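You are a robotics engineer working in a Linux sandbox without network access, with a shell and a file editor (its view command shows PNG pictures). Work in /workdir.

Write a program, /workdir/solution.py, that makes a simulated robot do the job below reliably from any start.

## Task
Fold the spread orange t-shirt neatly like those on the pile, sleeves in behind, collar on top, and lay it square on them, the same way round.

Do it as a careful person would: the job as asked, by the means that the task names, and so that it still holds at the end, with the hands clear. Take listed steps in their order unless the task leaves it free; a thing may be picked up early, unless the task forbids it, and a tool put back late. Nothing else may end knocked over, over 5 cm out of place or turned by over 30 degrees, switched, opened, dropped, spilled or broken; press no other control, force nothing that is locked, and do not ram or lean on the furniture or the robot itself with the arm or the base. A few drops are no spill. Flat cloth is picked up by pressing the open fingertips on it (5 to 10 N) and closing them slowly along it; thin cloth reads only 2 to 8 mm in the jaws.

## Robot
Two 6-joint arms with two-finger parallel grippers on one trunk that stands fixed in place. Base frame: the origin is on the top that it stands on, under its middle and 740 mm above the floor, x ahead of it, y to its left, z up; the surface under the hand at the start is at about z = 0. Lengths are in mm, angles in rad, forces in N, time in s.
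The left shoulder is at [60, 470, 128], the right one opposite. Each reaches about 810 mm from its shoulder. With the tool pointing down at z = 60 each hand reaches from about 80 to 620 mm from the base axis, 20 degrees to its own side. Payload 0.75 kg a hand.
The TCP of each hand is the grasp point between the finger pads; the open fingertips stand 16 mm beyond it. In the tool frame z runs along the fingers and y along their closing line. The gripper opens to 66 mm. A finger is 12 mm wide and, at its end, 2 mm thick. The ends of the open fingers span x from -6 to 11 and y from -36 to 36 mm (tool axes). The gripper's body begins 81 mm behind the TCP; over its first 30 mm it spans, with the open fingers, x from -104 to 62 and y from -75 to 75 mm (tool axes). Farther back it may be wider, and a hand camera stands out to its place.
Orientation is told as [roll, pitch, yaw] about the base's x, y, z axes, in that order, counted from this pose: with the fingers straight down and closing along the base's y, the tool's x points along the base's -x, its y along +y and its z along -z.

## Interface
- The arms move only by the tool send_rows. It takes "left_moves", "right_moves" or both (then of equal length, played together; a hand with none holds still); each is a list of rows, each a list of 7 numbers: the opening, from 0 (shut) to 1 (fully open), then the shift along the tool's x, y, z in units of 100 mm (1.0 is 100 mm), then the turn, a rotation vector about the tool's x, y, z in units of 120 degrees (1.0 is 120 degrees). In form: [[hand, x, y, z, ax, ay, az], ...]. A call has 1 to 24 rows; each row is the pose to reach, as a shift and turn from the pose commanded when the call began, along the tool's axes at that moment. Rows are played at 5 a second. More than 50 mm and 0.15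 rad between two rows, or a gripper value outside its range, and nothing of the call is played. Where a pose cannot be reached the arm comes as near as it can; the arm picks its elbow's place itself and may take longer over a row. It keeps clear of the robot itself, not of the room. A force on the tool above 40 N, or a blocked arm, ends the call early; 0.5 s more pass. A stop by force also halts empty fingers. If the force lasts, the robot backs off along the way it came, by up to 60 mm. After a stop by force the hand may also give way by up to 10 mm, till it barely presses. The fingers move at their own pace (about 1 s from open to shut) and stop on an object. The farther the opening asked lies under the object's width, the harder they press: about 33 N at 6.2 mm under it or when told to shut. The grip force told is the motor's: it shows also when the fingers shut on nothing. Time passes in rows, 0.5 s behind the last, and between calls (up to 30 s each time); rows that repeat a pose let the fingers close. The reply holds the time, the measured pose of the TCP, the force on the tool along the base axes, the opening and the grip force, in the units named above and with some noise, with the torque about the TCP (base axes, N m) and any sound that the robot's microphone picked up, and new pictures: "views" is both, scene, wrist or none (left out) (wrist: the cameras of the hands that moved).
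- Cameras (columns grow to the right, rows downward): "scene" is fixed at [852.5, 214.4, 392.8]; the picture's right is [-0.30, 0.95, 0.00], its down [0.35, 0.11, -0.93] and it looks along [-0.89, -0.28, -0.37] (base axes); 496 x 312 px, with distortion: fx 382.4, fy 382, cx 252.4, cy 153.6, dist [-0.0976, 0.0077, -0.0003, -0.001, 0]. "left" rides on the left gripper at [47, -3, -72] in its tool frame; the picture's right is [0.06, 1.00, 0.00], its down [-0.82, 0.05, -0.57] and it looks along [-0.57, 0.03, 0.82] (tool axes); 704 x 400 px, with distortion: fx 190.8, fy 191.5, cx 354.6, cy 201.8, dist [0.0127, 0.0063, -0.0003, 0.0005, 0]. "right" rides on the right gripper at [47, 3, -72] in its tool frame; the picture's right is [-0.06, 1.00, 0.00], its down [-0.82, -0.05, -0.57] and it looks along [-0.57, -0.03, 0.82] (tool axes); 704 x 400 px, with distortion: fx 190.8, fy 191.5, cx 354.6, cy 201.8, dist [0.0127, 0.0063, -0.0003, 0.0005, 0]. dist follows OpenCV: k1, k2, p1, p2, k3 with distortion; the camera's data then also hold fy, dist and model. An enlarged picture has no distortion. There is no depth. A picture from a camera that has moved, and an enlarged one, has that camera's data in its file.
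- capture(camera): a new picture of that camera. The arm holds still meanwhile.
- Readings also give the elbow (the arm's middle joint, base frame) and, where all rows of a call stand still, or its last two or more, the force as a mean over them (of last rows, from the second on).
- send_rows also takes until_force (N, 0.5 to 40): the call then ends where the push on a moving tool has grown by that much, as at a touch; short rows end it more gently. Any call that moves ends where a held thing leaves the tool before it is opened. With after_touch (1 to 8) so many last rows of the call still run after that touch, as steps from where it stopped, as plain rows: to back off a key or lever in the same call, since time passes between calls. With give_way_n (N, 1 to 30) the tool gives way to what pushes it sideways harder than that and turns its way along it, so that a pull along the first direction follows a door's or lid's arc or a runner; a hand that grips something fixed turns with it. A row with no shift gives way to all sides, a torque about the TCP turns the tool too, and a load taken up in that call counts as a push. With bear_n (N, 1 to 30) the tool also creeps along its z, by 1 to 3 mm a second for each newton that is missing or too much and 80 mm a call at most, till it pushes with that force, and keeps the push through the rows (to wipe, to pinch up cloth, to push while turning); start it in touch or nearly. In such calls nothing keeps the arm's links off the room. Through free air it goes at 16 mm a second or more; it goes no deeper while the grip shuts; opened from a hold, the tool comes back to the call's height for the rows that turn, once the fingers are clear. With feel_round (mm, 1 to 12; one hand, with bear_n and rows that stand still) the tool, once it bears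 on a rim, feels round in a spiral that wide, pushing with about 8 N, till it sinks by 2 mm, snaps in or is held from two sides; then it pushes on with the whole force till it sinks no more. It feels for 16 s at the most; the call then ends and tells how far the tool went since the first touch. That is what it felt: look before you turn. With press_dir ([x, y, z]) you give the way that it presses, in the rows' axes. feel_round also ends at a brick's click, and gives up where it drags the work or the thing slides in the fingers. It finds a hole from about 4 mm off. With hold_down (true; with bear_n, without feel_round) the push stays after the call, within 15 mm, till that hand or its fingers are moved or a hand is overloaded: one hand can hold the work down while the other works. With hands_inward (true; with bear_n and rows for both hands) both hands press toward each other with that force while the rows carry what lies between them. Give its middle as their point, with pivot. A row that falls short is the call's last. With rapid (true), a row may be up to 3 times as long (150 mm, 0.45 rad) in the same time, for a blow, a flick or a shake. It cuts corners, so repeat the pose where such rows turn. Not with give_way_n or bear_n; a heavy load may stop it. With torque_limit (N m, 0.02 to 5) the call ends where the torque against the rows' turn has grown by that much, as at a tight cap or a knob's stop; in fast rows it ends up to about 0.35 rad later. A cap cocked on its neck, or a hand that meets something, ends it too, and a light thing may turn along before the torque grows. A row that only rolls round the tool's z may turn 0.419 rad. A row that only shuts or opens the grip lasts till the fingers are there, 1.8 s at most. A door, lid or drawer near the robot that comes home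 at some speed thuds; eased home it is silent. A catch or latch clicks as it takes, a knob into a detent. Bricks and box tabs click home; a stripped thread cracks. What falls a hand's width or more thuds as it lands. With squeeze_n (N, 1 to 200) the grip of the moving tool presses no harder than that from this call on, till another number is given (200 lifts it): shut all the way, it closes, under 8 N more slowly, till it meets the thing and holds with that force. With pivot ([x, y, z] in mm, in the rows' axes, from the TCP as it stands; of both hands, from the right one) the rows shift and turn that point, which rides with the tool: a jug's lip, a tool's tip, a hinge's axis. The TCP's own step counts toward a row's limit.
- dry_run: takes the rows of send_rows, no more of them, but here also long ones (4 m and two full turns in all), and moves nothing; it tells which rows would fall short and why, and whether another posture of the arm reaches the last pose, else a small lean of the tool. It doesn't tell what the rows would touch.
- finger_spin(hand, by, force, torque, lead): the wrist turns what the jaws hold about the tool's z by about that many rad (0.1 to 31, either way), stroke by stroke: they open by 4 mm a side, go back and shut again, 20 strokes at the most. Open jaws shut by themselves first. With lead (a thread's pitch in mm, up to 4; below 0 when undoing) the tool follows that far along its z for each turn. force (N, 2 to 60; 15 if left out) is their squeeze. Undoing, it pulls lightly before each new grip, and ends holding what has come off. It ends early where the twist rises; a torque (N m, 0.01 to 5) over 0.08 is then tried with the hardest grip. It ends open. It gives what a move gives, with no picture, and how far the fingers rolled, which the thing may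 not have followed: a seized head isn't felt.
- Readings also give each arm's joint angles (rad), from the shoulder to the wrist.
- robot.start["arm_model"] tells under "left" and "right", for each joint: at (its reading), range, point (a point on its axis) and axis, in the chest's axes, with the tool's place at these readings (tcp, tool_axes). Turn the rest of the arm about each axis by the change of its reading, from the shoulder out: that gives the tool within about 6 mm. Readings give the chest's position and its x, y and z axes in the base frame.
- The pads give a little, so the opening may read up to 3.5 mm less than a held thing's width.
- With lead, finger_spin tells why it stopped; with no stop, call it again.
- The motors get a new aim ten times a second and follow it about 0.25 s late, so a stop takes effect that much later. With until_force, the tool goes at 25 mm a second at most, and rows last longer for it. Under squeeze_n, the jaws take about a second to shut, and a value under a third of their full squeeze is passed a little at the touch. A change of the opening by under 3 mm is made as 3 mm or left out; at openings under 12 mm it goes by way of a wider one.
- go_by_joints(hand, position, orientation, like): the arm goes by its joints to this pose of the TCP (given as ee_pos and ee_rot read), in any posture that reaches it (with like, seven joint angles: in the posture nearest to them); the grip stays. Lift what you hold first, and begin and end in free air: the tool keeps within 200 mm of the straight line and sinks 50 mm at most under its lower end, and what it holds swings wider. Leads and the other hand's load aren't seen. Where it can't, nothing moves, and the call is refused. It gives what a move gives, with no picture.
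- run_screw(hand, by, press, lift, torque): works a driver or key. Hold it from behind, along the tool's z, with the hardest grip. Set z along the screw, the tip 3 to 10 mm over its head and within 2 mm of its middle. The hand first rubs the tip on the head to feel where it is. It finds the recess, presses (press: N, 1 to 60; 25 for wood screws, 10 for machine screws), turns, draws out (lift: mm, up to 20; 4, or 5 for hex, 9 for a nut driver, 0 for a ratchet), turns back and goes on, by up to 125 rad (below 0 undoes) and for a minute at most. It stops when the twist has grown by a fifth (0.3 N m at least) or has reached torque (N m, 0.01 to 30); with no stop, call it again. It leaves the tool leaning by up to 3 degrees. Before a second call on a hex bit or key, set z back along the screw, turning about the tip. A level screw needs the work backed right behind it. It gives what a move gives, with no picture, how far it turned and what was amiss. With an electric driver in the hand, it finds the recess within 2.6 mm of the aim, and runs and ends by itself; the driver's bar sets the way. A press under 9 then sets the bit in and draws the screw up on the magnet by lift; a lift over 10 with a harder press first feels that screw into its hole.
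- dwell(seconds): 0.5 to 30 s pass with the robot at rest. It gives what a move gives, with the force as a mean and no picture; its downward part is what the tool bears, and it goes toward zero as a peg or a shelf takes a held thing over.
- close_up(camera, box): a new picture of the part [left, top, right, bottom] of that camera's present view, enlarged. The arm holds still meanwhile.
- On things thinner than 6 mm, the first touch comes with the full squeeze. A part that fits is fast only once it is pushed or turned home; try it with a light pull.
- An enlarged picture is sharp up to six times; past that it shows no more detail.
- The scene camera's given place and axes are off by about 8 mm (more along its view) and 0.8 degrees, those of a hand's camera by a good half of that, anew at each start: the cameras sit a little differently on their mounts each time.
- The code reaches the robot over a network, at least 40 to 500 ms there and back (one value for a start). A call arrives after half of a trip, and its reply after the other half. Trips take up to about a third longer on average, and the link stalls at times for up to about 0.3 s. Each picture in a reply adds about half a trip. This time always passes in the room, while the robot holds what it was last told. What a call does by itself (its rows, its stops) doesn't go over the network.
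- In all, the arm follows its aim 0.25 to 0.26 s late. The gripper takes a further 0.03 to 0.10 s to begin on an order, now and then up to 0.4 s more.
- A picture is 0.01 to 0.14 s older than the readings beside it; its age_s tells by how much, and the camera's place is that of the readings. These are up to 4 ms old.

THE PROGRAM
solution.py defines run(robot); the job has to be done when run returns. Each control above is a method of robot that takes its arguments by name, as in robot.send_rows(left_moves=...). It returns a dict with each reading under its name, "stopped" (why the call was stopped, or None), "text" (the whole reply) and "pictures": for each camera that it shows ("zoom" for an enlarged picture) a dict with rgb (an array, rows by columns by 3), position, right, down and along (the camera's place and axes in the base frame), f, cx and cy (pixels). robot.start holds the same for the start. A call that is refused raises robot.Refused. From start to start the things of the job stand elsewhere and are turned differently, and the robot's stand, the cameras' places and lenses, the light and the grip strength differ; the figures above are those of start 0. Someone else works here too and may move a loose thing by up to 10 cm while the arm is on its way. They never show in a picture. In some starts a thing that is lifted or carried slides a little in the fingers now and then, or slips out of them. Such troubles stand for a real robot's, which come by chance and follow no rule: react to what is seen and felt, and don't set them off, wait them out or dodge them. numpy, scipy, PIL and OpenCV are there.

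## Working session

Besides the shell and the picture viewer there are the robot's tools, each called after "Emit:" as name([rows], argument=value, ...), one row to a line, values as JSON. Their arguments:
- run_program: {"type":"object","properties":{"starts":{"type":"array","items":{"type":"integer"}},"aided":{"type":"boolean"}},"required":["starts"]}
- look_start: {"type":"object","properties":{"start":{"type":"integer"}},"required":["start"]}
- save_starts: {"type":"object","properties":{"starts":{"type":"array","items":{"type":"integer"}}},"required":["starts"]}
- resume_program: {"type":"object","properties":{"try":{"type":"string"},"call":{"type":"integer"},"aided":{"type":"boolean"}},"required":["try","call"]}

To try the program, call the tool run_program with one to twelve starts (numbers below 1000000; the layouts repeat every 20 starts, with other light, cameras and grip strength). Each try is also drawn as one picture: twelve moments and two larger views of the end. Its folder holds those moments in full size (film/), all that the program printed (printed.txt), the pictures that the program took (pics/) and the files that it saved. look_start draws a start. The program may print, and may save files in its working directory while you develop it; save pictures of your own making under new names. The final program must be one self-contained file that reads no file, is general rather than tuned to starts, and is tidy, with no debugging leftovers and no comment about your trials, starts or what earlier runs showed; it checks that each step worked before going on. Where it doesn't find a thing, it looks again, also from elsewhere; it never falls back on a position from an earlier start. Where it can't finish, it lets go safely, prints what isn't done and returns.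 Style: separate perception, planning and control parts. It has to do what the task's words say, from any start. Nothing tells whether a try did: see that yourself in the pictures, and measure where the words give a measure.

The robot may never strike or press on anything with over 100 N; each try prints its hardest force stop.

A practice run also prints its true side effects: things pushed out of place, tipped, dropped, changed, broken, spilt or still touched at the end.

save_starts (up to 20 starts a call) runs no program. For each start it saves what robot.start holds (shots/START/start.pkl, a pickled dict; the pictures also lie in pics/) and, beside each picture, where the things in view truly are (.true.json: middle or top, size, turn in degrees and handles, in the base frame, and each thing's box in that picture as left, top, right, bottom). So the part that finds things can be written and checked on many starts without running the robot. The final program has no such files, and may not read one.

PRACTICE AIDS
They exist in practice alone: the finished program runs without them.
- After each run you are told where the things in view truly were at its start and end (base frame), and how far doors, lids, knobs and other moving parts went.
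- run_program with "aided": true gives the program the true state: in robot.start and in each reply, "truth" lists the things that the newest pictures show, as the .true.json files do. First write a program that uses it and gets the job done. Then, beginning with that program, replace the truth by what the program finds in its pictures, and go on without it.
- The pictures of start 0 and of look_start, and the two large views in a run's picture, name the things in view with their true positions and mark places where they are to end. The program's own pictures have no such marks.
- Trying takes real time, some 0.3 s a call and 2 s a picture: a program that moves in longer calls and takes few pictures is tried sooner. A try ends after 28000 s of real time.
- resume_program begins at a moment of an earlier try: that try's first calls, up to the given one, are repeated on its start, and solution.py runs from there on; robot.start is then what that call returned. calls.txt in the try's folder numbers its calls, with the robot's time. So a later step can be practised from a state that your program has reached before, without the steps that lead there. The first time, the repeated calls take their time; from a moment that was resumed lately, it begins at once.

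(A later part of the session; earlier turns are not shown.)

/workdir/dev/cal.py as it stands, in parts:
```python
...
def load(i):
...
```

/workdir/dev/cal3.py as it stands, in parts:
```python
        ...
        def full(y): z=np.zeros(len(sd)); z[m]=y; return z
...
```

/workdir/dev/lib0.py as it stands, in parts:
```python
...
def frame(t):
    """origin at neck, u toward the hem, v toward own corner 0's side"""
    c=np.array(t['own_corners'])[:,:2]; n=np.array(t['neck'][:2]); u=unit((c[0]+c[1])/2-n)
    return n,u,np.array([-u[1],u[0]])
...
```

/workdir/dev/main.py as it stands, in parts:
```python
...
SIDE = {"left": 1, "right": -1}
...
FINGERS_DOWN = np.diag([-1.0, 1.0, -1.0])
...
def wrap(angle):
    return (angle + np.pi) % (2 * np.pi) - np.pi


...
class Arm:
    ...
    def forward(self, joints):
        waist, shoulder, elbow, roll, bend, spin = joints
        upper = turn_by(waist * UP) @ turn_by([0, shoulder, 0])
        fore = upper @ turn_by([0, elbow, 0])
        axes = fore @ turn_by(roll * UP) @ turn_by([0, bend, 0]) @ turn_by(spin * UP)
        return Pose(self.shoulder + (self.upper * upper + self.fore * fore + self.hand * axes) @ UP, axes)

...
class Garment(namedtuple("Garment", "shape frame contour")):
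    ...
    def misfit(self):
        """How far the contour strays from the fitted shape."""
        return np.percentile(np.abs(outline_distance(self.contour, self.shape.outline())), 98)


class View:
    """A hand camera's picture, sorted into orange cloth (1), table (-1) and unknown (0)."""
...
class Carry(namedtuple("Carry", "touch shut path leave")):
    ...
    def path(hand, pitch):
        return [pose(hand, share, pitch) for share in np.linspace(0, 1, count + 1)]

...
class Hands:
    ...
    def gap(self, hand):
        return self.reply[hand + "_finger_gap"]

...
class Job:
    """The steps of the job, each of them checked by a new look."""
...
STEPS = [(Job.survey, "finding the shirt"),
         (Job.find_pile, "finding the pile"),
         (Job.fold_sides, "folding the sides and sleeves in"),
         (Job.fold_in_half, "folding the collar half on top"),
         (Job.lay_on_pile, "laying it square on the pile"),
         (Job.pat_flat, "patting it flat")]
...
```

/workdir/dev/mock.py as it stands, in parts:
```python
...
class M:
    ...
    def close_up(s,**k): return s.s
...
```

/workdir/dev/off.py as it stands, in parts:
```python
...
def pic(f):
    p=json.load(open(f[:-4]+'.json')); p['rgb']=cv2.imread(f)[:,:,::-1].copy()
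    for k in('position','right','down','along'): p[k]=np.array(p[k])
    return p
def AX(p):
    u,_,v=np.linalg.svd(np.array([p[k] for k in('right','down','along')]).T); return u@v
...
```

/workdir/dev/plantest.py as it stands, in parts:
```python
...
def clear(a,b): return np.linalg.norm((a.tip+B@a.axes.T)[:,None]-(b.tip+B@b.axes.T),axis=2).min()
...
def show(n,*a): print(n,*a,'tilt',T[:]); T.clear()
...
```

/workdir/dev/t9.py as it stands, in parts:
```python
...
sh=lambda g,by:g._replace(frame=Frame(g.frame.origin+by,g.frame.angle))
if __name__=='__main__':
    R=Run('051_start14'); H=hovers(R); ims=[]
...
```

```bash
cd /workdir && cat runs/054_start410/pics/074_right.json; python3 - <<'E'
import cv2, numpy as np
ims=[]
for n in ('074','075'):
    im=cv2.imread(f'runs/054_start410/pics/{n}_right.png')
    rgb=cv2.GaussianBlur(im[...,::-1].astype(np.float32),(0,0),0.8)
    red,green,blue=rgb.transpose(2,0,1)
    orange = red - 0.75 * green - 0.25 * blue
    warmth = orange / (rgb.max(axis=2) + 12)
    cloth = warmth > np.interp(green, [25, 45, 100, 200, 230, 255], [0.4, 0.26, 0.22, 0.1, 0.06, 0.01])
    table = warmth < np.interp(green, [170, 255], [-0.03, -0.003])
    k=np.full(im.shape,128,np.uint8); k[cloth]=(0,128,255); k[table]=(255,200,0)
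    ims.append(np.hstack([cv2.resize(x[0:230,200:560],None,fx=2.5,fy=2.5,interpolation=cv2.INTER_NEAREST) for x in (im,k)]))
cv2.imwrite('/tmp/a.png',np.vstack(ims))
E
```

```text
{"position": [238.5, -131.7, 450.3], "right": [0.0164, 0.9881, 0.1532], "down": [0.6388, -0.1282, 0.7586], "along": [0.7692, 0.0854, -0.6332], "f": 190.8, "cx": 354.6, "cy": 201.8, "fy": 191.5, "dist": [0.0127, 0.0063, -0.0003, 0.0005, 0], "model": "radial", "age_s": 0.047}
```

View /tmp/a.png

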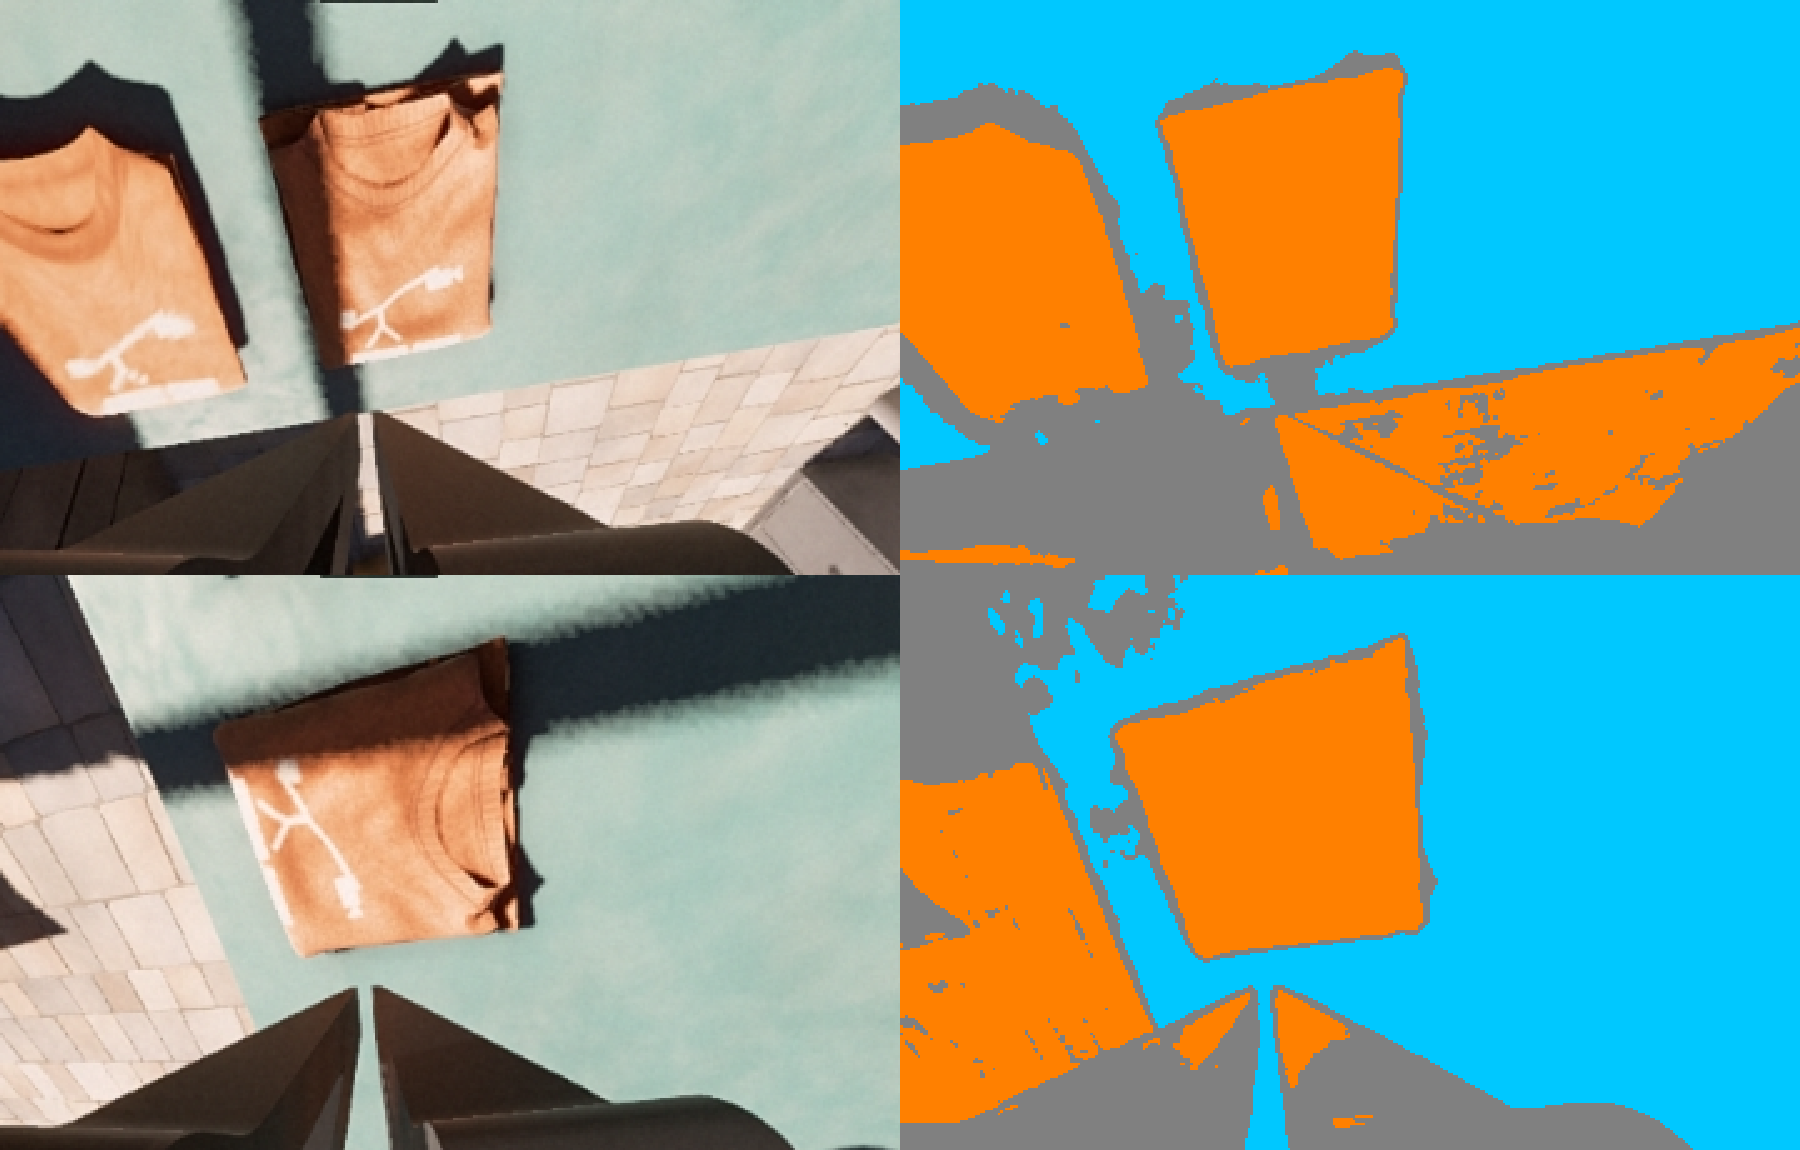

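```bash
cd /workdir && cat dev/off.py; echo ------; cat dev/t11.py; echo -----; cat dev/t10.py; echo ----; sed -n 120,200p dev/hook.py; cat dev/res.py; nproc
```

```text
import sys,pickle,json,glob,os,re; sys.path.insert(0,'/workdir/dev')
import main; from main import *
np.set_printoptions(precision=1,suppress=True,linewidth=200)
S0=pickle.load(open('/workdir/shots/0/start.pkl','rb'))
def pic(f):
    p=json.load(open(f[:-4]+'.json')); p['rgb']=cv2.imread(f)[:,:,::-1].copy()
    for k in('position','right','down','along'): p[k]=np.array(p[k])
    return p
def AX(p):
    u,_,v=np.linalg.svd(np.array([p[k] for k in('right','down','along')]).T); return u@v
class Run:
    def __init__(s,d):
        s.d=d='/workdir/runs/'+d; n=int(d.split('start')[1])
        s.dump=pickle.load(open(d+'/dump.pkl','rb'))
        st=pickle.load(open(d+'/start.pkl' if os.path.exists(d+'/start.pkl') else f'/workdir/shots/{n}/start.pkl','rb'))
        s.arms={h:Arm(st['arm_model'][h],np.array(st['chest position'])) for h in SIDE}; s.mount={}
        for h in SIDE:
            if s.dump: s.arms[h].errors=np.array(s.dump[0][2]['err'][h])
            A=Rotation.from_euler('xyz',st[h+'_ee_rot']).as_matrix()@FINGERS_DOWN; t=st[h+'_ee_pos']+16*A[:,2]; p=st['pictures'][h]
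            s.mount[h]=(A.T@(p['position']-t),A.T@AX(p))
        s.files=sorted(f for f in glob.glob(d+'/pics/*.png') if re.search('(left|right).png',f))
    def view(s,f,shut=True):
        if not f.startswith('/'): f=s.d+'/pics/'+f+'.png'
        h='left' if 'left' in f else 'right'; p=pic(f); A=AX(p)@s.mount[h][1].T
        v=View(s.arms[h],Pose(p['position']-A@s.mount[h][0],A),p,shut); v.rgb=p['rgb']; v.name=f[14:-4].replace('/pics',''); return v
    def garment(s,i,k):
        g=s.dump[i][2][k]; sh=Shape(np.array(g[0]),*g[1:5]); return Garment(sh,Frame(*g[5:]),sh.outline())
def proj(v,P):
    place,axes=v.camera(); q=(np.asarray(P,float)-place)@axes; t=q[...,:2]/np.maximum(q[...,2:],1); return t*v._stretch(t)*v.focus+v.centre
def ortho(v,c,z,r=150,k=1.5,g=None,edges=True):
    a=np.arange(-r,r,1/k); Y,X=np.meshgrid(c[1]-a,c[0]-a)
    im=cv2.remap(v.rgb,proj(v,np.dstack([X,Y,X*0+z])).astype(np.float32),None,cv2.INTER_CUBIC)[:,:,::-1].copy()
    px=lambda P:np.rint((r+np.array(c)-P)[:,::-1]*k).astype(np.int32)
    if g is not None: cv2.polylines(im,[px(g.frame.world(g.shape.outline()))],True,(255,0,0),1)
    if edges:
        for p in px(v.edges_at(z)[0]): cv2.circle(im,tuple(map(int,p)),1,(0,0,0),-1)
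    cv2.putText(im,v.name,(3,12),0,.4,(0,0,160),1)
    return im
def tile(ims,cols,out='/tmp/a.png'):
    while len(ims)%cols: ims.append(ims[0]*0)
    cv2.imwrite(out,np.vstack([np.hstack(ims[k:k+cols]) for k in range(0,len(ims),cols)]))
def kind(v,box=(0,0,704,240),k=0.9):
    im=v.rgb[:,:,::-1].copy(); im[v.kind>0]=im[v.kind>0]*.75+[0,0,63]; im[v.kind<0]=im[v.kind<0]*.75+[63,0,0]
    im=cv2.resize(im[box[1]:box[3],box[0]:box[2]],None,fx=k,fy=k,interpolation=cv2.INTER_NEAREST)
    t=v.edge_rays[:len(v.edge_rays)//2,:2]
    for p in (t*v._stretch(t)*v.focus+v.centre-box[:2]+.5)*k: cv2.circle(im,tuple(map(int,p)),1,(0,255,0),-1)
    return im
------
from off import *
R=Run('039_start6'); v=R.view(R.files[-1]); arm=R.arms['right']; M = turn_by(arm.errors[9:]) @ v.mount.axes
for c in (np.array([437,-347]),np.array([437,-297])):
  for name, right, down, off, tilt in (('near', (0, 1, 0), (1, 0, 0), (-110, 0), 0.), ('far', (0, 1, 0), (1, 0, 0), (65, 0), 0.), ('left', (-1, 0, 0), (0, 1, 0), (0, 95), .1), ('right', (-1, 0, 0), (0, 1, 0), (0, -95), .1)):
    A = np.array([right, down, (0, 0, -1)], float).T @ turn_by([-.65, 0, 0]); T = A @ M.T
    pose = Pose(at_height(c + off, 280) - T @ (v.mount.tip + arm.errors[6:9]), T); print(name,np.linalg.det(A),arm.reaches(pose),arm.inverse(pose),T[:,2])
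-----
from t9 import *
import inspect
src=inspect.getsource(still_there).replace('return wrong < 25','return wrong, 0'); exec(src)
if len(sys.argv)>1: main.OPEN_FINGERS=np.array([(0.15,1.2),(0.15,-0.33),(0.5,-0.33),(2,-0.2),(2,1.2)])
res={}
for d in sorted(glob.glob('/workdir/runs/04[15]*')):
    R=Run(d[14:]); H=[f for f in hovers(R) if int(f[-13:-10])>14][:6]
    for f,i in zip(H,(1,2,3,4,5,6)): pass
    H=[f for f in hovers(R) if int(f[-13:-10])>14][:7]
    if len(H)<7: print('skip',d); continue
    for f,i in zip(H,(1,2,3,4,5,6,7)):
        vs=[R.view(x,False) for x in (f,f.replace('right','left')) if os.path.exists(x)]; s,p=R.garment(i,'shirt'),R.garment(i,'pile')
        res.setdefault(i,[]).append([*still_there(vs,(s,p)),*[still_there(vs,(sh(s,b),p))[0] for b in ((45,0),(-45,0),(0,45),(0,-45))],*[still_there(vs,(s,sh(p,b)))[0] for b in ((0,45),(0,-45))]])
for i,a in res.items():
    a=np.array(a); print(i,'wrong',np.sort(a[:,0])[-4:],'n',int(a[:,1].mean()),'moved',np.median(a[:,2:],0))
----
        if CFG.get('gauge'): _gauge(job)
    except Exception:
        _p(traceback.format_exc()); print(traceback.format_exc()[-200:])
    finally:
        open('log.txt', 'w').write('\n'.join(_LOG) + '\n'); pickle.dump(_DUMP, open('dump.pkl', 'wb'))
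import sys,pickle,ast
# res.py run first_step "cfg" [extra.py]
sys.path.insert(0,'dev'); d='runs/'+sys.argv[1]; first=int(sys.argv[2])
STEPS = ["survey", "find_pile", "turn_across", "fold_near_side", "fold_far_side", "turn_lengthwise", "fold_in_half", "bring_alongside", "lay_on_pile", "pat_flat"]
D=[x for x in pickle.load(open(d+'/dump.pkl','rb')) if x[0]==STEPS[first-1]][0]
calls=[l.split() for l in open(d+'/calls.txt')]
call=[c[0] for c in calls if abs(float(c[1])-D[1])<0.06 and c[3]=='send_rows'][0]
AM=pickle.load(open('shots/0/start.pkl','rb'))['arm_model']
try: AM=pickle.load(open(d+'/start.pkl','rb'))['arm_model']
except Exception: pass
import json; AM=json.loads(json.dumps(AM,default=lambda a:a.tolist()))
src=open('dev/main.py').read()+''.join(open(f).read() for f in sys.argv[4:])+open('dev/hook.py').read()+f"CFG=dict(first={first},STATE={D[2]!r},AM={AM!r},{sys.argv[3]})\n"
ast.parse(src); open('solution.py','w').write(src); print('call',call)
2
```

Emit:
save_starts(starts=[410,506,324,401,315,316,317,326,500,515])

```text
shots/410: start.pkl, pics/000_scene.true.json, pics/000_right.true.json, pics/000_left.true.json
shots/506: start.pkl, pics/000_scene.true.json, pics/000_right.true.json, pics/000_left.true.json
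shots/324: start.pkl, pics/000_scene.true.json, pics/000_right.true.json, pics/000_left.true.json
shots/401: start.pkl, pics/000_scene.true.json, pics/000_right.true.json, pics/000_left.true.json
shots/315: start.pkl, pics/000_scene.true.json, pics/000_right.true.json, pics/000_left.true.json
shots/316: start.pkl, pics/000_scene.true.json, pics/000_right.true.json, pics/000_left.true.json
shots/317: start.pkl, pics/000_scene.true.json, pics/000_right.true.json, pics/000_left.true.json
shots/326: start.pkl, pics/000_scene.true.json, pics/000_right.true.json, pics/000_left.true.json
shots/500: start.pkl, pics/000_scene.true.json, pics/000_right.true.json, pics/000_left.true.json
shots/515: start.pkl, pics/000_scene.true.json, pics/000_right.true.json, pics/000_left.true.json
```

```bash
cd /workdir && cat > dev/replay.py <<'E'
"""replay a finished try's pictures through dev/main.py"""
import sys; sys.path.insert(0,'/workdir/dev')
from off import *
class End(Exception): pass
class Rep:
    class Refused(Exception): pass
    def __init__(s,d):
        s.d='/workdir/runs/'+d; n=int(d.split('start')[1]); f=f'/workdir/shots/{n}/start.pkl'
        s.start=st=pickle.load(open(f if os.path.exists(f) else '/workdir/shots/0/start.pkl','rb')); s.s=dict(st); s.mount={}
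        for h in SIDE:
            A=Rotation.from_euler('xyz',st[h+'_ee_rot']).as_matrix()@FINGERS_DOWN; t=st[h+'_ee_pos']+16*A[:,2]; p=st['pictures'][h]
            s.mount[h]=(A.T@(p['position']-t),A.T@AX(p))
        s.nums=sorted({os.path.basename(f)[:3] for f in glob.glob(s.d+'/pics/*.png')})[1:]; s.n=0
    def send_rows(s,**k):
        s.s=dict(s.s,stopped=None,text='',pictures={}); s.n+=1
        if 'views' in k:
            if not s.nums: raise End
            s.cur=s.nums.pop(0)
        for h in SIDE:
            if h+'_moves' not in k: continue
            r=np.array(k[h+'_moves'][-1]); s.s[h+'_finger_gap']=r[0]*66 if r[0]>0 else 6
            if 'views' in k:
                p=pic(f'{s.d}/pics/{s.cur}_{h}.png'); A=AX(p)@s.mount[h][1].T; t=p['position']-A@s.mount[h][0]; s.s['pictures'][h]=p; p['name']=s.cur+'_'+h
            else: t,A=s.job.arms[h].forward(s.job.hands.joints[h])
            s.s[h+'_ee_pos']=t-16*A[:,2]; s.s[h+'_ee_rot']=Rotation.from_matrix(A@FINGERS_DOWN).as_euler('xyz')
        return s.s
_i=View.__init__
def init(v,arm,reading,picture,shut): _i(v,arm,reading,picture,shut); v.rgb=picture['rgb']; v.name=picture.get('name',''); v.src=(reading,picture,shut)
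View.__init__=init
EV=[]
def desc(g): return f"c {np.round(g.centre,1)} a {np.degrees(wrap(g.frame.angle)):.1f} WLH {np.round(g.shape[2:],1)} misfit {g.misfit():.1f}"
def wrapf(name,show):
    f=getattr(main,name)
    def g(*a,**k):
        r=f(*a,**k); EV.append((name,a,r))
        if VERB: print(name,[v.name for v in a[0]][-2:],show(r))
        return r
    setattr(main,name,g)
VERB=True
wrapf('measure',desc); wrapf('still_there',str)
def replay(d):
    EV.clear(); R=Rep(d); R.job=job=Job(R)
    try:
        for step,name in STEPS:
            if VERB: print('==',name,R.n)
            step(job)
    except (Trouble,End,FileNotFoundError) as e: print('STOP',repr(e))
    return job,list(EV)
if __name__=='__main__':
    for d in sys.argv[1:]:
        job,ev=replay(d); pickle.dump(ev,open(f'/tmp/ev_{d}.pkl','wb'))
E
cd dev && time python3 replay.py 054_start410
```

```text
== finding the shirt 0
== finding the pile 7
measure ['013_right', '014_right'] c [ 447.5 -295.8] a -179.9 WLH [171.  214.5  38.8] misfit 18.8
measure ['013_right', '014_right'] c [ 438.9 -296. ] a 2.1 WLH [174.4 215.2  38.2] misfit 20.0
== folding the sides and sleeves in 10
still_there ['016_left', '016_right'] True
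measure ['021_left', '021_right'] c [316.7  46.7] a -86.4 WLH [332.1 450.8   2.5] misfit 9.0
still_there ['022_left', '022_right'] True
measure ['032_left', '032_right'] c [306.3  50.5] a -85.7 WLH [173.3 448.2   5.5] misfit 4.9
still_there ['034_left', '034_right'] True
measure ['044_left', '044_right'] c [313.6  44.7] a -87.7 WLH [176.2 448.1   8.5] misfit 6.0
== folding the collar half on top 31
still_there ['045_left', '045_right'] True
measure ['052_left', '052_right'] c [334.9  -3.2] a -178.5 WLH [173.6 443.4   8.5] misfit 10.7
still_there ['054_left', '054_right'] True
measure ['063_right', '064_right'] c [217.4  -7.4] a 1.5 WLH [176.5 216.   23. ] misfit 7.3
== laying it square on the pile 46
measure ['066_right', '067_right'] c [ 438.  -295.7] a 2.2 WLH [174.4 215.2  38.2] misfit 11.7
still_there ['069_right'] True
measure ['074_right', '075_right'] c [ 436.7 -177.9] a 3.1 WLH [428.7 214.5  23. ] misfit 92.6
STOP Trouble('the shirt has rucked up')
real	0m9.311s
user	0m12.090s
sys	0m0.223s
```

```bash
cd /workdir/dev && for d in 053_start324 054_start401 053_start315 053_start316 053_start317 053_start326 054_start500 054_start515; do echo "#### $d"; python3 replay.py $d | grep -v "^==" | grep -v True | cut -c1-120; done; cd ..; cat > solution.py <<'E'
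def run(robot):
    print(robot.start["text"])
    robot.close_up(camera="scene", box=[100, 40, 400, 260])
    robot.capture(camera="left"); robot.capture(camera="right")
E
```

```text
#### 053_start324
measure ['013_right', '014_right'] c [ 440.6 -289.2] a -177.1 WLH [170.1 209.4  36.6] misfit 25.8
measure ['013_right', '014_right'] c [ 434.  -292.1] a 1.6 WLH [182.4 214.5  30.9] misfit 20.3
still_there ['016_left', '016_right'] False
measure ['017_left', '017_right'] c [356.2 167.3] a -8.9 WLH [330.9 449.9   2.5] misfit 4.1
measure ['019_right', '020_right'] c [ 433.5 -293.5] a 1.7 WLH [182.4 214.5  30.9] misfit 15.9
measure ['028_left', '028_right'] c [317.1  50. ] a -85.9 WLH [330.9 449.9   2.5] misfit 3.1
still_there ['030_left', '030_right'] False
measure ['031_left', '031_right'] c [316.9  50.2] a -85.8 WLH [330.9 449.9   2.5] misfit 4.3
measure ['033_right', '034_right'] c [ 433.8 -292.9] a 1.6 WLH [182.4 214.5  30.9] misfit 15.0
measure ['046_left', '046_right'] c [309.8  51.6] a -85.9 WLH [193.4 449.5   5.5] misfit 3.4
measure ['057_left', '057_right'] c [310.8  47.4] a -86.9 WLH [187.6 450.2   8.5] misfit 4.0
still_there ['058_left', '058_right'] False
measure ['060_left', '060_right'] c [311.4  48.1] a -86.9 WLH [188.2 450.4   8.5] misfit 3.4
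measure ['061_right', '063_right'] c [ 432.9 -292.1] a 2.2 WLH [182.4 214.5  30.9] misfit 15.9
measure ['071_left', '071_right'] c [332.1  -6.4] a -178.8 WLH [183.7 443.    8.5] misfit 6.6
measure ['081_right', '082_right'] c [217.   -0.9] a 2.0 WLH [197.4 214.3  23. ] misfit 9.9
measure ['084_right', '085_right'] c [ 433.4 -292.5] a 1.8 WLH [182.4 214.5  30.9] misfit 16.8
measure ['091_right', '092_right'] c [424.  -36.8] a 0.4 WLH [191.3 213.9  23. ] misfit 9.5
measure ['094_right', '095_right'] c [ 433.3 -292.5] a 1.7 WLH [182.4 214.5  30.9] misfit 15.7
still_there ['096_right'] False
measure ['098_right', '099_right'] c [424.8 -36.2] a -0.0 WLH [191.1 216.   23. ] misfit 14.9
measure ['100_right', '101_right'] c [ 433.  -292.9] a 1.9 WLH [182.4 214.5  30.9] misfit 15.5
measure ['111_right', '112_right'] c [ 436.  -289.8] a 3.5 WLH [199.1 213.9  53.8] misfit 18.0
measure ['133_right', '134_right'] c [ 434.5 -288.6] a 2.6 WLH [194.2 213.1  53.8] misfit 20.9
#### 054_start401
measure ['013_right', '014_right'] c [ 436.1 -292.7] a 2.0 WLH [179.6 210.7  35.2] misfit 15.4
measure ['013_right', '014_right'] c [ 446.7 -292.3] a -178.0 WLH [179.  211.3  35.7] misfit 16.2
still_there ['016_left', '016_right'] False
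measure ['017_left', '017_right'] c [368.1 122.4] a 6.9 WLH [332.1 451.3   2.5] misfit 3.8
measure ['019_right', '020_right'] c [ 435.  -292.8] a 2.2 WLH [179.6 210.7  35.2] misfit 14.6
measure ['028_left', '028_right'] c [315.6  50. ] a -87.7 WLH [332.1 451.3   2.5] misfit 3.7
measure ['039_left', '039_right'] c [307.7  49.1] a -88.2 WLH [189.6 448.8   5.5] misfit 3.4
measure ['050_left', '050_right'] c [308.6  45.4] a -91.8 WLH [182.1 448.8   8.5] misfit 2.3
measure ['058_left', '058_right'] c [332.4  -7.4] a -178.9 WLH [182.5 444.9   8.5] misfit 5.3
measure ['069_right', '070_right'] c [205.3 -13.9] a 1.1 WLH [185.9 201.4  23. ] misfit 15.6
measure ['072_right', '073_right'] c [ 434.9 -292.3] a 2.2 WLH [179.6 210.7  35.2] misfit 14.3
measure ['079_right', '081_right'] c [432.8 -38.2] a 2.8 WLH [186.1 212.3  23. ] misfit 11.0
measure ['082_right', '083_right'] c [ 434.6 -293. ] a 1.6 WLH [179.6 210.7  35.2] misfit 15.1
still_there ['085_right'] False
measure ['086_right', '087_right'] c [431.2 -38. ] a 4.2 WLH [185.4 210.5  23. ] misfit 12.0
measure ['089_right', '090_right'] c [ 434.8 -292.5] a 1.8 WLH [179.6 210.7  35.2] misfit 15.3
measure ['100_right', '101_right'] c [ 428.4 -293.3] a 2.3 WLH [191.9 192.3  58.2] misfit 31.9
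measure ['122_right', '123_right'] c [ 434.1 -292.3] a 2.4 WLH [192.7 206.3  58.2] misfit 21.4
#### 053_start315
measure ['013_right', '014_right'] c [ 443.8 -291.3] a 2.1 WLH [178.2 218.9  31. ] misfit 7.0
measure ['013_right', '014_right'] c [ 453.9 -291.2] a -178.9 WLH [176.1 219.3  32.2] misfit 11.1
measure ['022_left', '022_right'] c [333.2  97.8] a -43.6 WLH [332.3 450.    2.5] misfit 4.6
still_there ['023_left', '023_right'] False
measure ['024_left', '024_right'] c [336.5  97.3] a -44.1 WLH [332.3 450.    2.5] misfit 2.4
measure ['030_right', '031_right'] c [363.2 -79.7] a 1.9 WLH [178.2 218.9  31. ] misfit 238.8
measure ['041_right', '042_right'] c [355.8 -83.5] a 1.9 WLH [178.2 218.9  31. ] misfit 86.3
measure ['052_right', '053_right'] c [338.  -80.3] a 4.1 WLH [178.2 218.9  31. ] misfit 63.5
measure ['059_right', '060_right'] c [224.2  -3.9] a 0.9 WLH [178.2 218.9  31. ] misfit 211.0
STOP Trouble('the pile was lost from sight')
#### 053_start316
measure ['013_right', '014_right'] c [ 440.4 -298.5] a 1.3 WLH [179.3 214.5  32.1] misfit 12.2
measure ['013_right', '014_right'] c [ 450.1 -298.3] a -179.2 WLH [178.2 215.3  32.4] misfit 13.2
measure ['021_left', '021_right'] c [311.1  48.6] a -83.2 WLH [332.4 450.8   2.5] misfit 9.5
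still_there ['022_left', '022_right'] False
measure ['024_left', '024_right'] c [310.8  49.1] a -83.1 WLH [332.4 450.8   2.5] misfit 10.7
measure ['025_right', '027_right'] c [ 439.5 -298.5] a 1.6 WLH [179.3 214.5  32.1] misfit 11.7
measure ['038_left', '038_right'] c [301.6  51.3] a -84.1 WLH [186.3 446.8   5.5] misfit 5.4
measure ['049_left', '049_right'] c [303.5  48.4] a -86.1 WLH [182.7 448.6   8.5] misfit 6.1
measure ['057_left', '057_right'] c [336.8  -7.1] a -178.8 WLH [181.  444.8   8.5] misfit 5.5
measure ['068_right', '069_right'] c [218.7 -10. ] a -0.1 WLH [189.4 213.4  23. ] misfit 6.2
measure ['071_right', '072_right'] c [ 439.3 -298.4] a 1.6 WLH [179.3 214.5  32.1] misfit 11.2
measure ['079_right', '080_right'] c [432.1 -46.9] a 2.3 WLH [187.  211.4  23. ] misfit 8.2
measure ['081_right', '083_right'] c [ 439.4 -298.3] a 1.6 WLH [179.3 214.5  32.1] misfit 10.7
measure ['093_right', '094_right'] c [ 444.6 -299.8] a 2.3 WLH [187.9 210.7  55. ] misfit 12.7
measure ['115_right', '117_right'] c [ 441.9 -299.5] a 1.8 WLH [187.4 210.5  55. ] misfit 16.9
#### 053_start317
measure ['013_right', '014_right'] c [ 435.9 -295.3] a 1.3 WLH [178.9 214.7  32.3] misfit 11.4
measure ['013_right', '014_right'] c [ 448.  -295.1] a -179.2 WLH [177.9 217.7  32.7] misfit 12.1
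measure ['021_left', '021_right'] c [318.1  53.2] a -86.3 WLH [332.5 450.6   2.5] misfit 5.5
measure ['032_left', '032_right'] c [308.9  52.9] a -86.1 WLH [174.9 449.8   5.5] misfit 7.3
measure ['043_left', '043_right'] c [313.4  49.8] a -88.2 WLH [180.6 453.4   8.5] misfit 6.5
measure ['051_left', '051_right'] c [332.5  -3.8] a -179.3 WLH [178.8 445.8   8.5] misfit 6.0
measure ['062_right', '063_right'] c [217.7  -4.9] a 1.0 WLH [184.9 210.3  23. ] misfit 9.1
measure ['065_right', '066_right'] c [ 435.2 -294.8] a 1.8 WLH [178.9 214.7  32.3] misfit 9.6
measure ['073_right', '074_right'] c [432.3 -42.9] a 4.0 WLH [184.7 211.7  23. ] misfit 10.9
measure ['076_right', '077_right'] c [ 435.8 -294.6] a 1.6 WLH [178.9 214.7  32.3] misfit 11.5
still_there ['078_right'] False
measure ['080_right', '081_right'] c [432.1 -43.1] a 3.5 WLH [184.4 211.4  23. ] misfit 10.4
measure ['082_right', '084_right'] c [ 436.1 -294.9] a 1.6 WLH [178.9 214.7  32.3] misfit 11.0
measure ['093_right', '095_right'] c [ 437.  -296.1] a 0.7 WLH [193.2 206.2  55.2] misfit 17.4
measure ['116_right', '117_right'] c [ 439.1 -294.8] a 1.5 WLH [192.7 211.6  55.2] misfit 14.8
#### 053_start326
measure ['013_right', '014_right'] c [ 433.9 -350.1] a 1.3 WLH [181.1 217.4  30.3] misfit 13.2
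measure ['013_right', '014_right'] c [ 443.5 -349.8] a -179.5 WLH [177.5 218.2  35.9] misfit 14.5
measure ['022_left', '022_right'] c [311.6  52.2] a -85.0 WLH [334.6 451.7   2.5] misfit 3.6
measure ['033_left', '033_right'] c [303.4  54. ] a -85.4 WLH [187.3 450.5   5.5] misfit 3.5
measure ['045_left', '045_right'] c [307.   52.9] a -88.0 WLH [184.9 451.2   8.5] misfit 3.5
measure ['053_left', '053_right'] c [335.3  -6.2] a -179.2 WLH [186.8 448.4   8.5] misfit 5.9
measure ['064_right', '065_right'] c [218.3 -11.1] a -0.2 WLH [191.2 218.1  23. ] misfit 8.2
measure ['067_right', '068_right'] c [ 432.5 -350.2] a 1.3 WLH [181.1 217.4  30.3] misfit 13.1
measure ['075_right', '076_right'] c [426.1 -95.6] a 2.8 WLH [188.  215.6  23. ] misfit 12.9
measure ['077_right', '079_right'] c [ 432.7 -349.8] a 1.2 WLH [181.1 217.4  30.3] misfit 12.6
still_there ['080_right'] False
measure ['081_right', '083_right'] c [426.7 -94.8] a 2.3 WLH [188.9 217.4  23. ] misfit 11.8
measure ['084_right', '085_right'] c [ 433.1 -349.9] a 1.3 WLH [181.1 217.4  30.3] misfit 13.5
measure ['095_right', '097_right'] c [ 430.6 -345.9] a 3.0 WLH [198.  213.5  53.3] misfit 19.4
measure ['118_right', '119_right'] c [ 431.5 -345.6] a 4.4 WLH [198.1 213.4  53.3] misfit 20.8
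#### 054_start500
measure ['013_right', '014_right'] c [ 446.4 -347.8] a 1.6 WLH [180.3 220.5  29. ] misfit 8.9
measure ['013_right', '014_right'] c [ 455.7 -347.4] a -179.2 WLH [177.6 218.   34.1] misfit 12.1
still_there ['016_left', '016_right'] False
measure ['017_left', '017_right'] c [386.6  67.9] a -0.7 WLH [331.4 450.7   2.5] misfit 2.4
measure ['019_right', '020_right'] c [ 445.6 -347.1] a 2.0 WLH [180.3 220.5  29. ] misfit 8.4
measure ['027_left', '027_right'] c [317.1  50.2] a -86.5 WLH [331.4 450.7   2.5] misfit 4.9
measure ['038_left', '038_right'] c [309.   52.4] a -86.8 WLH [186.6 446.1   5.5] misfit 5.2
measure ['049_left', '049_right'] c [309.2  48.5] a -89.0 WLH [183.2 445.3   8.5] misfit 8.6
measure ['057_left', '057_right'] c [334.3  -7.8] a -177.3 WLH [186.8 443.4   8.5] misfit 4.9
measure ['067_right', '069_right'] c [216.3 -16. ] a 2.3 WLH [191.1 213.   23. ] misfit 10.6
measure ['070_right', '072_right'] c [ 445.6 -347.3] a 2.1 WLH [180.3 220.5  29. ] misfit 8.7
measure ['078_right', '079_right'] c [440.1 -92.5] a 3.3 WLH [188.8 216.5  23. ] misfit 8.5
measure ['081_right', '082_right'] c [ 446.4 -347.4] a 1.9 WLH [180.3 220.5  29. ] misfit 9.1
measure ['092_right', '093_right'] c [ 447.9 -345.8] a 1.9 WLH [200.4 215.4  52. ] misfit 15.7
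measure ['114_right', '116_right'] c [ 447.5 -346.5] a 1.8 WLH [198.3 215.6  52. ] misfit 15.4
#### 054_start515
measure ['013_right', '014_right'] c [ 441.6 -290.3] a 1.9 WLH [181.  215.6  31.8] misfit 12.2
measure ['013_right', '014_right'] c [ 451.6 -290.1] a -178.4 WLH [179.8 215.3  32.1] misfit 14.8
still_there ['016_left', '016_right'] False
measure ['017_left', '017_right'] c [359.8 161.2] a 7.3 WLH [332.5 450.1   2.5] misfit 3.1
measure ['019_right', '020_right'] c [ 440.4 -290.7] a 2.5 WLH [181.  215.6  31.8] misfit 11.7
measure ['028_left', '028_right'] c [309.4  55.8] a -84.1 WLH [332.5 450.1   2.5] misfit 7.2
measure ['039_left', '039_right'] c [299.6  57.3] a -84.1 WLH [185.8 445.9   5.5] misfit 4.1
measure ['050_left', '050_right'] c [303.8  55.9] a -87.1 WLH [183.7 441.2   8.5] misfit 5.0
measure ['059_left', '059_right'] c [331.  -5.] a -178.9 WLH [182.7 442.7   8.5] misfit 5.9
measure ['070_right', '071_right'] c [208.5 -11.8] a -1.8 WLH [186.5 215.7  23. ] misfit 11.4
measure ['073_right', '074_right'] c [ 439.9 -290.5] a 2.3 WLH [181.  215.6  31.8] misfit 12.2
measure ['080_right', '082_right'] c [433.3 -37.1] a 3.0 WLH [185.4 216.9  23. ] misfit 11.1
measure ['083_right', '084_right'] c [ 440.1 -290.3] a 2.4 WLH [181.  215.6  31.8] misfit 11.0
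measure ['094_right', '096_right'] c [ 441.9 -289.6] a 0.9 WLH [199.9 213.6  54.7] misfit 14.5
measure ['117_right', '118_right'] c [ 444.8 -289.2] a 1.9 WLH [200.1 215.7  54.7] misfit 12.8
```

Emit:
resume_program(try="054_start506", call=43)

```text
start 506: the program ran to its end; ended at 113 s after 3 calls; force stops 1, the hardest at 40 N; side effects: crew tee is still touched; picture: runs/056_start506/film.png
truly, at the start (base frame, mm): orange t-shirt middle [390.0, 55.0, 2.0], its own corners (two of the hem, then the upper outer ends) [[623.0, 219.0, 2.0], [619.0, -114.0, 2.0], [272.0, -196.0, 3.0], [278.0, 309.0, 3.0]], the middle of its top edge [187.0, 58.0, 2.0], 100% lying open; folded orange t-shirt middle [437.0, -347.0, 31.0], turned 91.0 degrees; folded orange t-shirt middle [439.0, -350.0, 10.0], turned 89.0 degrees
truly, at the end (base frame, mm): orange t-shirt middle [268.0, -7.0, 27.0], its own corners (two of the hem, then the upper outer ends) [[129.0, -37.0, 16.0], [122.0, 22.0, 17.0], [270.0, -34.0, 34.0], [264.0, -15.0, 5.0]], the middle of its top edge [249.0, -7.0, 117.0], 30% lying open; folded orange t-shirt middle [437.0, -347.0, 31.0], turned 91.0 degrees; folded orange t-shirt middle [439.0, -350.0, 10.0], turned 89.0 degrees
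t: 112.7
left_ee_pos: [244.2, 97.0, 116.8]
left_ee_rot: [0.562, -0.468, -1.782]
left_force: [-1.2, -0.9, -0.4]
left_wrist_torque: [0.1, -0.04, 0.03]
left_finger_gap: 2.2
left_finger_force: 6.8
left_joint angles: [1.236, -0.063, 0.0, 2.21, -0.696, 0.41, 0.152]
left_elbow: [73.0, 430.8, 431.1]
right_ee_pos: [231.2, -80.2, 119.9]
right_ee_rot: [-0.59, -0.505, 1.871]
right_force: [-1.3, -1.0, 0.3]
right_wrist_torque: [-0.09, 0.04, -0.03]
right_finger_gap: 3.1
right_finger_force: 23.1
right_joint angles: [1.265, -0.052, 0.0, 2.208, -0.738, 0.347, 0.169]
right_elbow: [72.9, -428.0, 430.9]
left joints allow a turn about the tool's z of: [3.142, -2.793]
right joints allow a turn about the tool's z of: [2.793, -3.142]
chest position: [-0.2, -0.1, 128.2]
chest axes: [[1.0, 0.0, 0.0], [0.0, 1.0, 0.0], [0.0, 0.0, 1.0]]
stops so far: 1, the hardest at 40 N
stopped in row 5 (right hand): the force on the tool passed its limit at 40 N (the readings are from after the stop); the commanded pose is now the measured one
```

```bash
cd /workdir && cp dev/main.py solution.py && ls runs/056_start506/pics
```

```text
061_zoom.json
061_zoom.png
062_left.json
062_left.png
063_right.json
063_right.png
```

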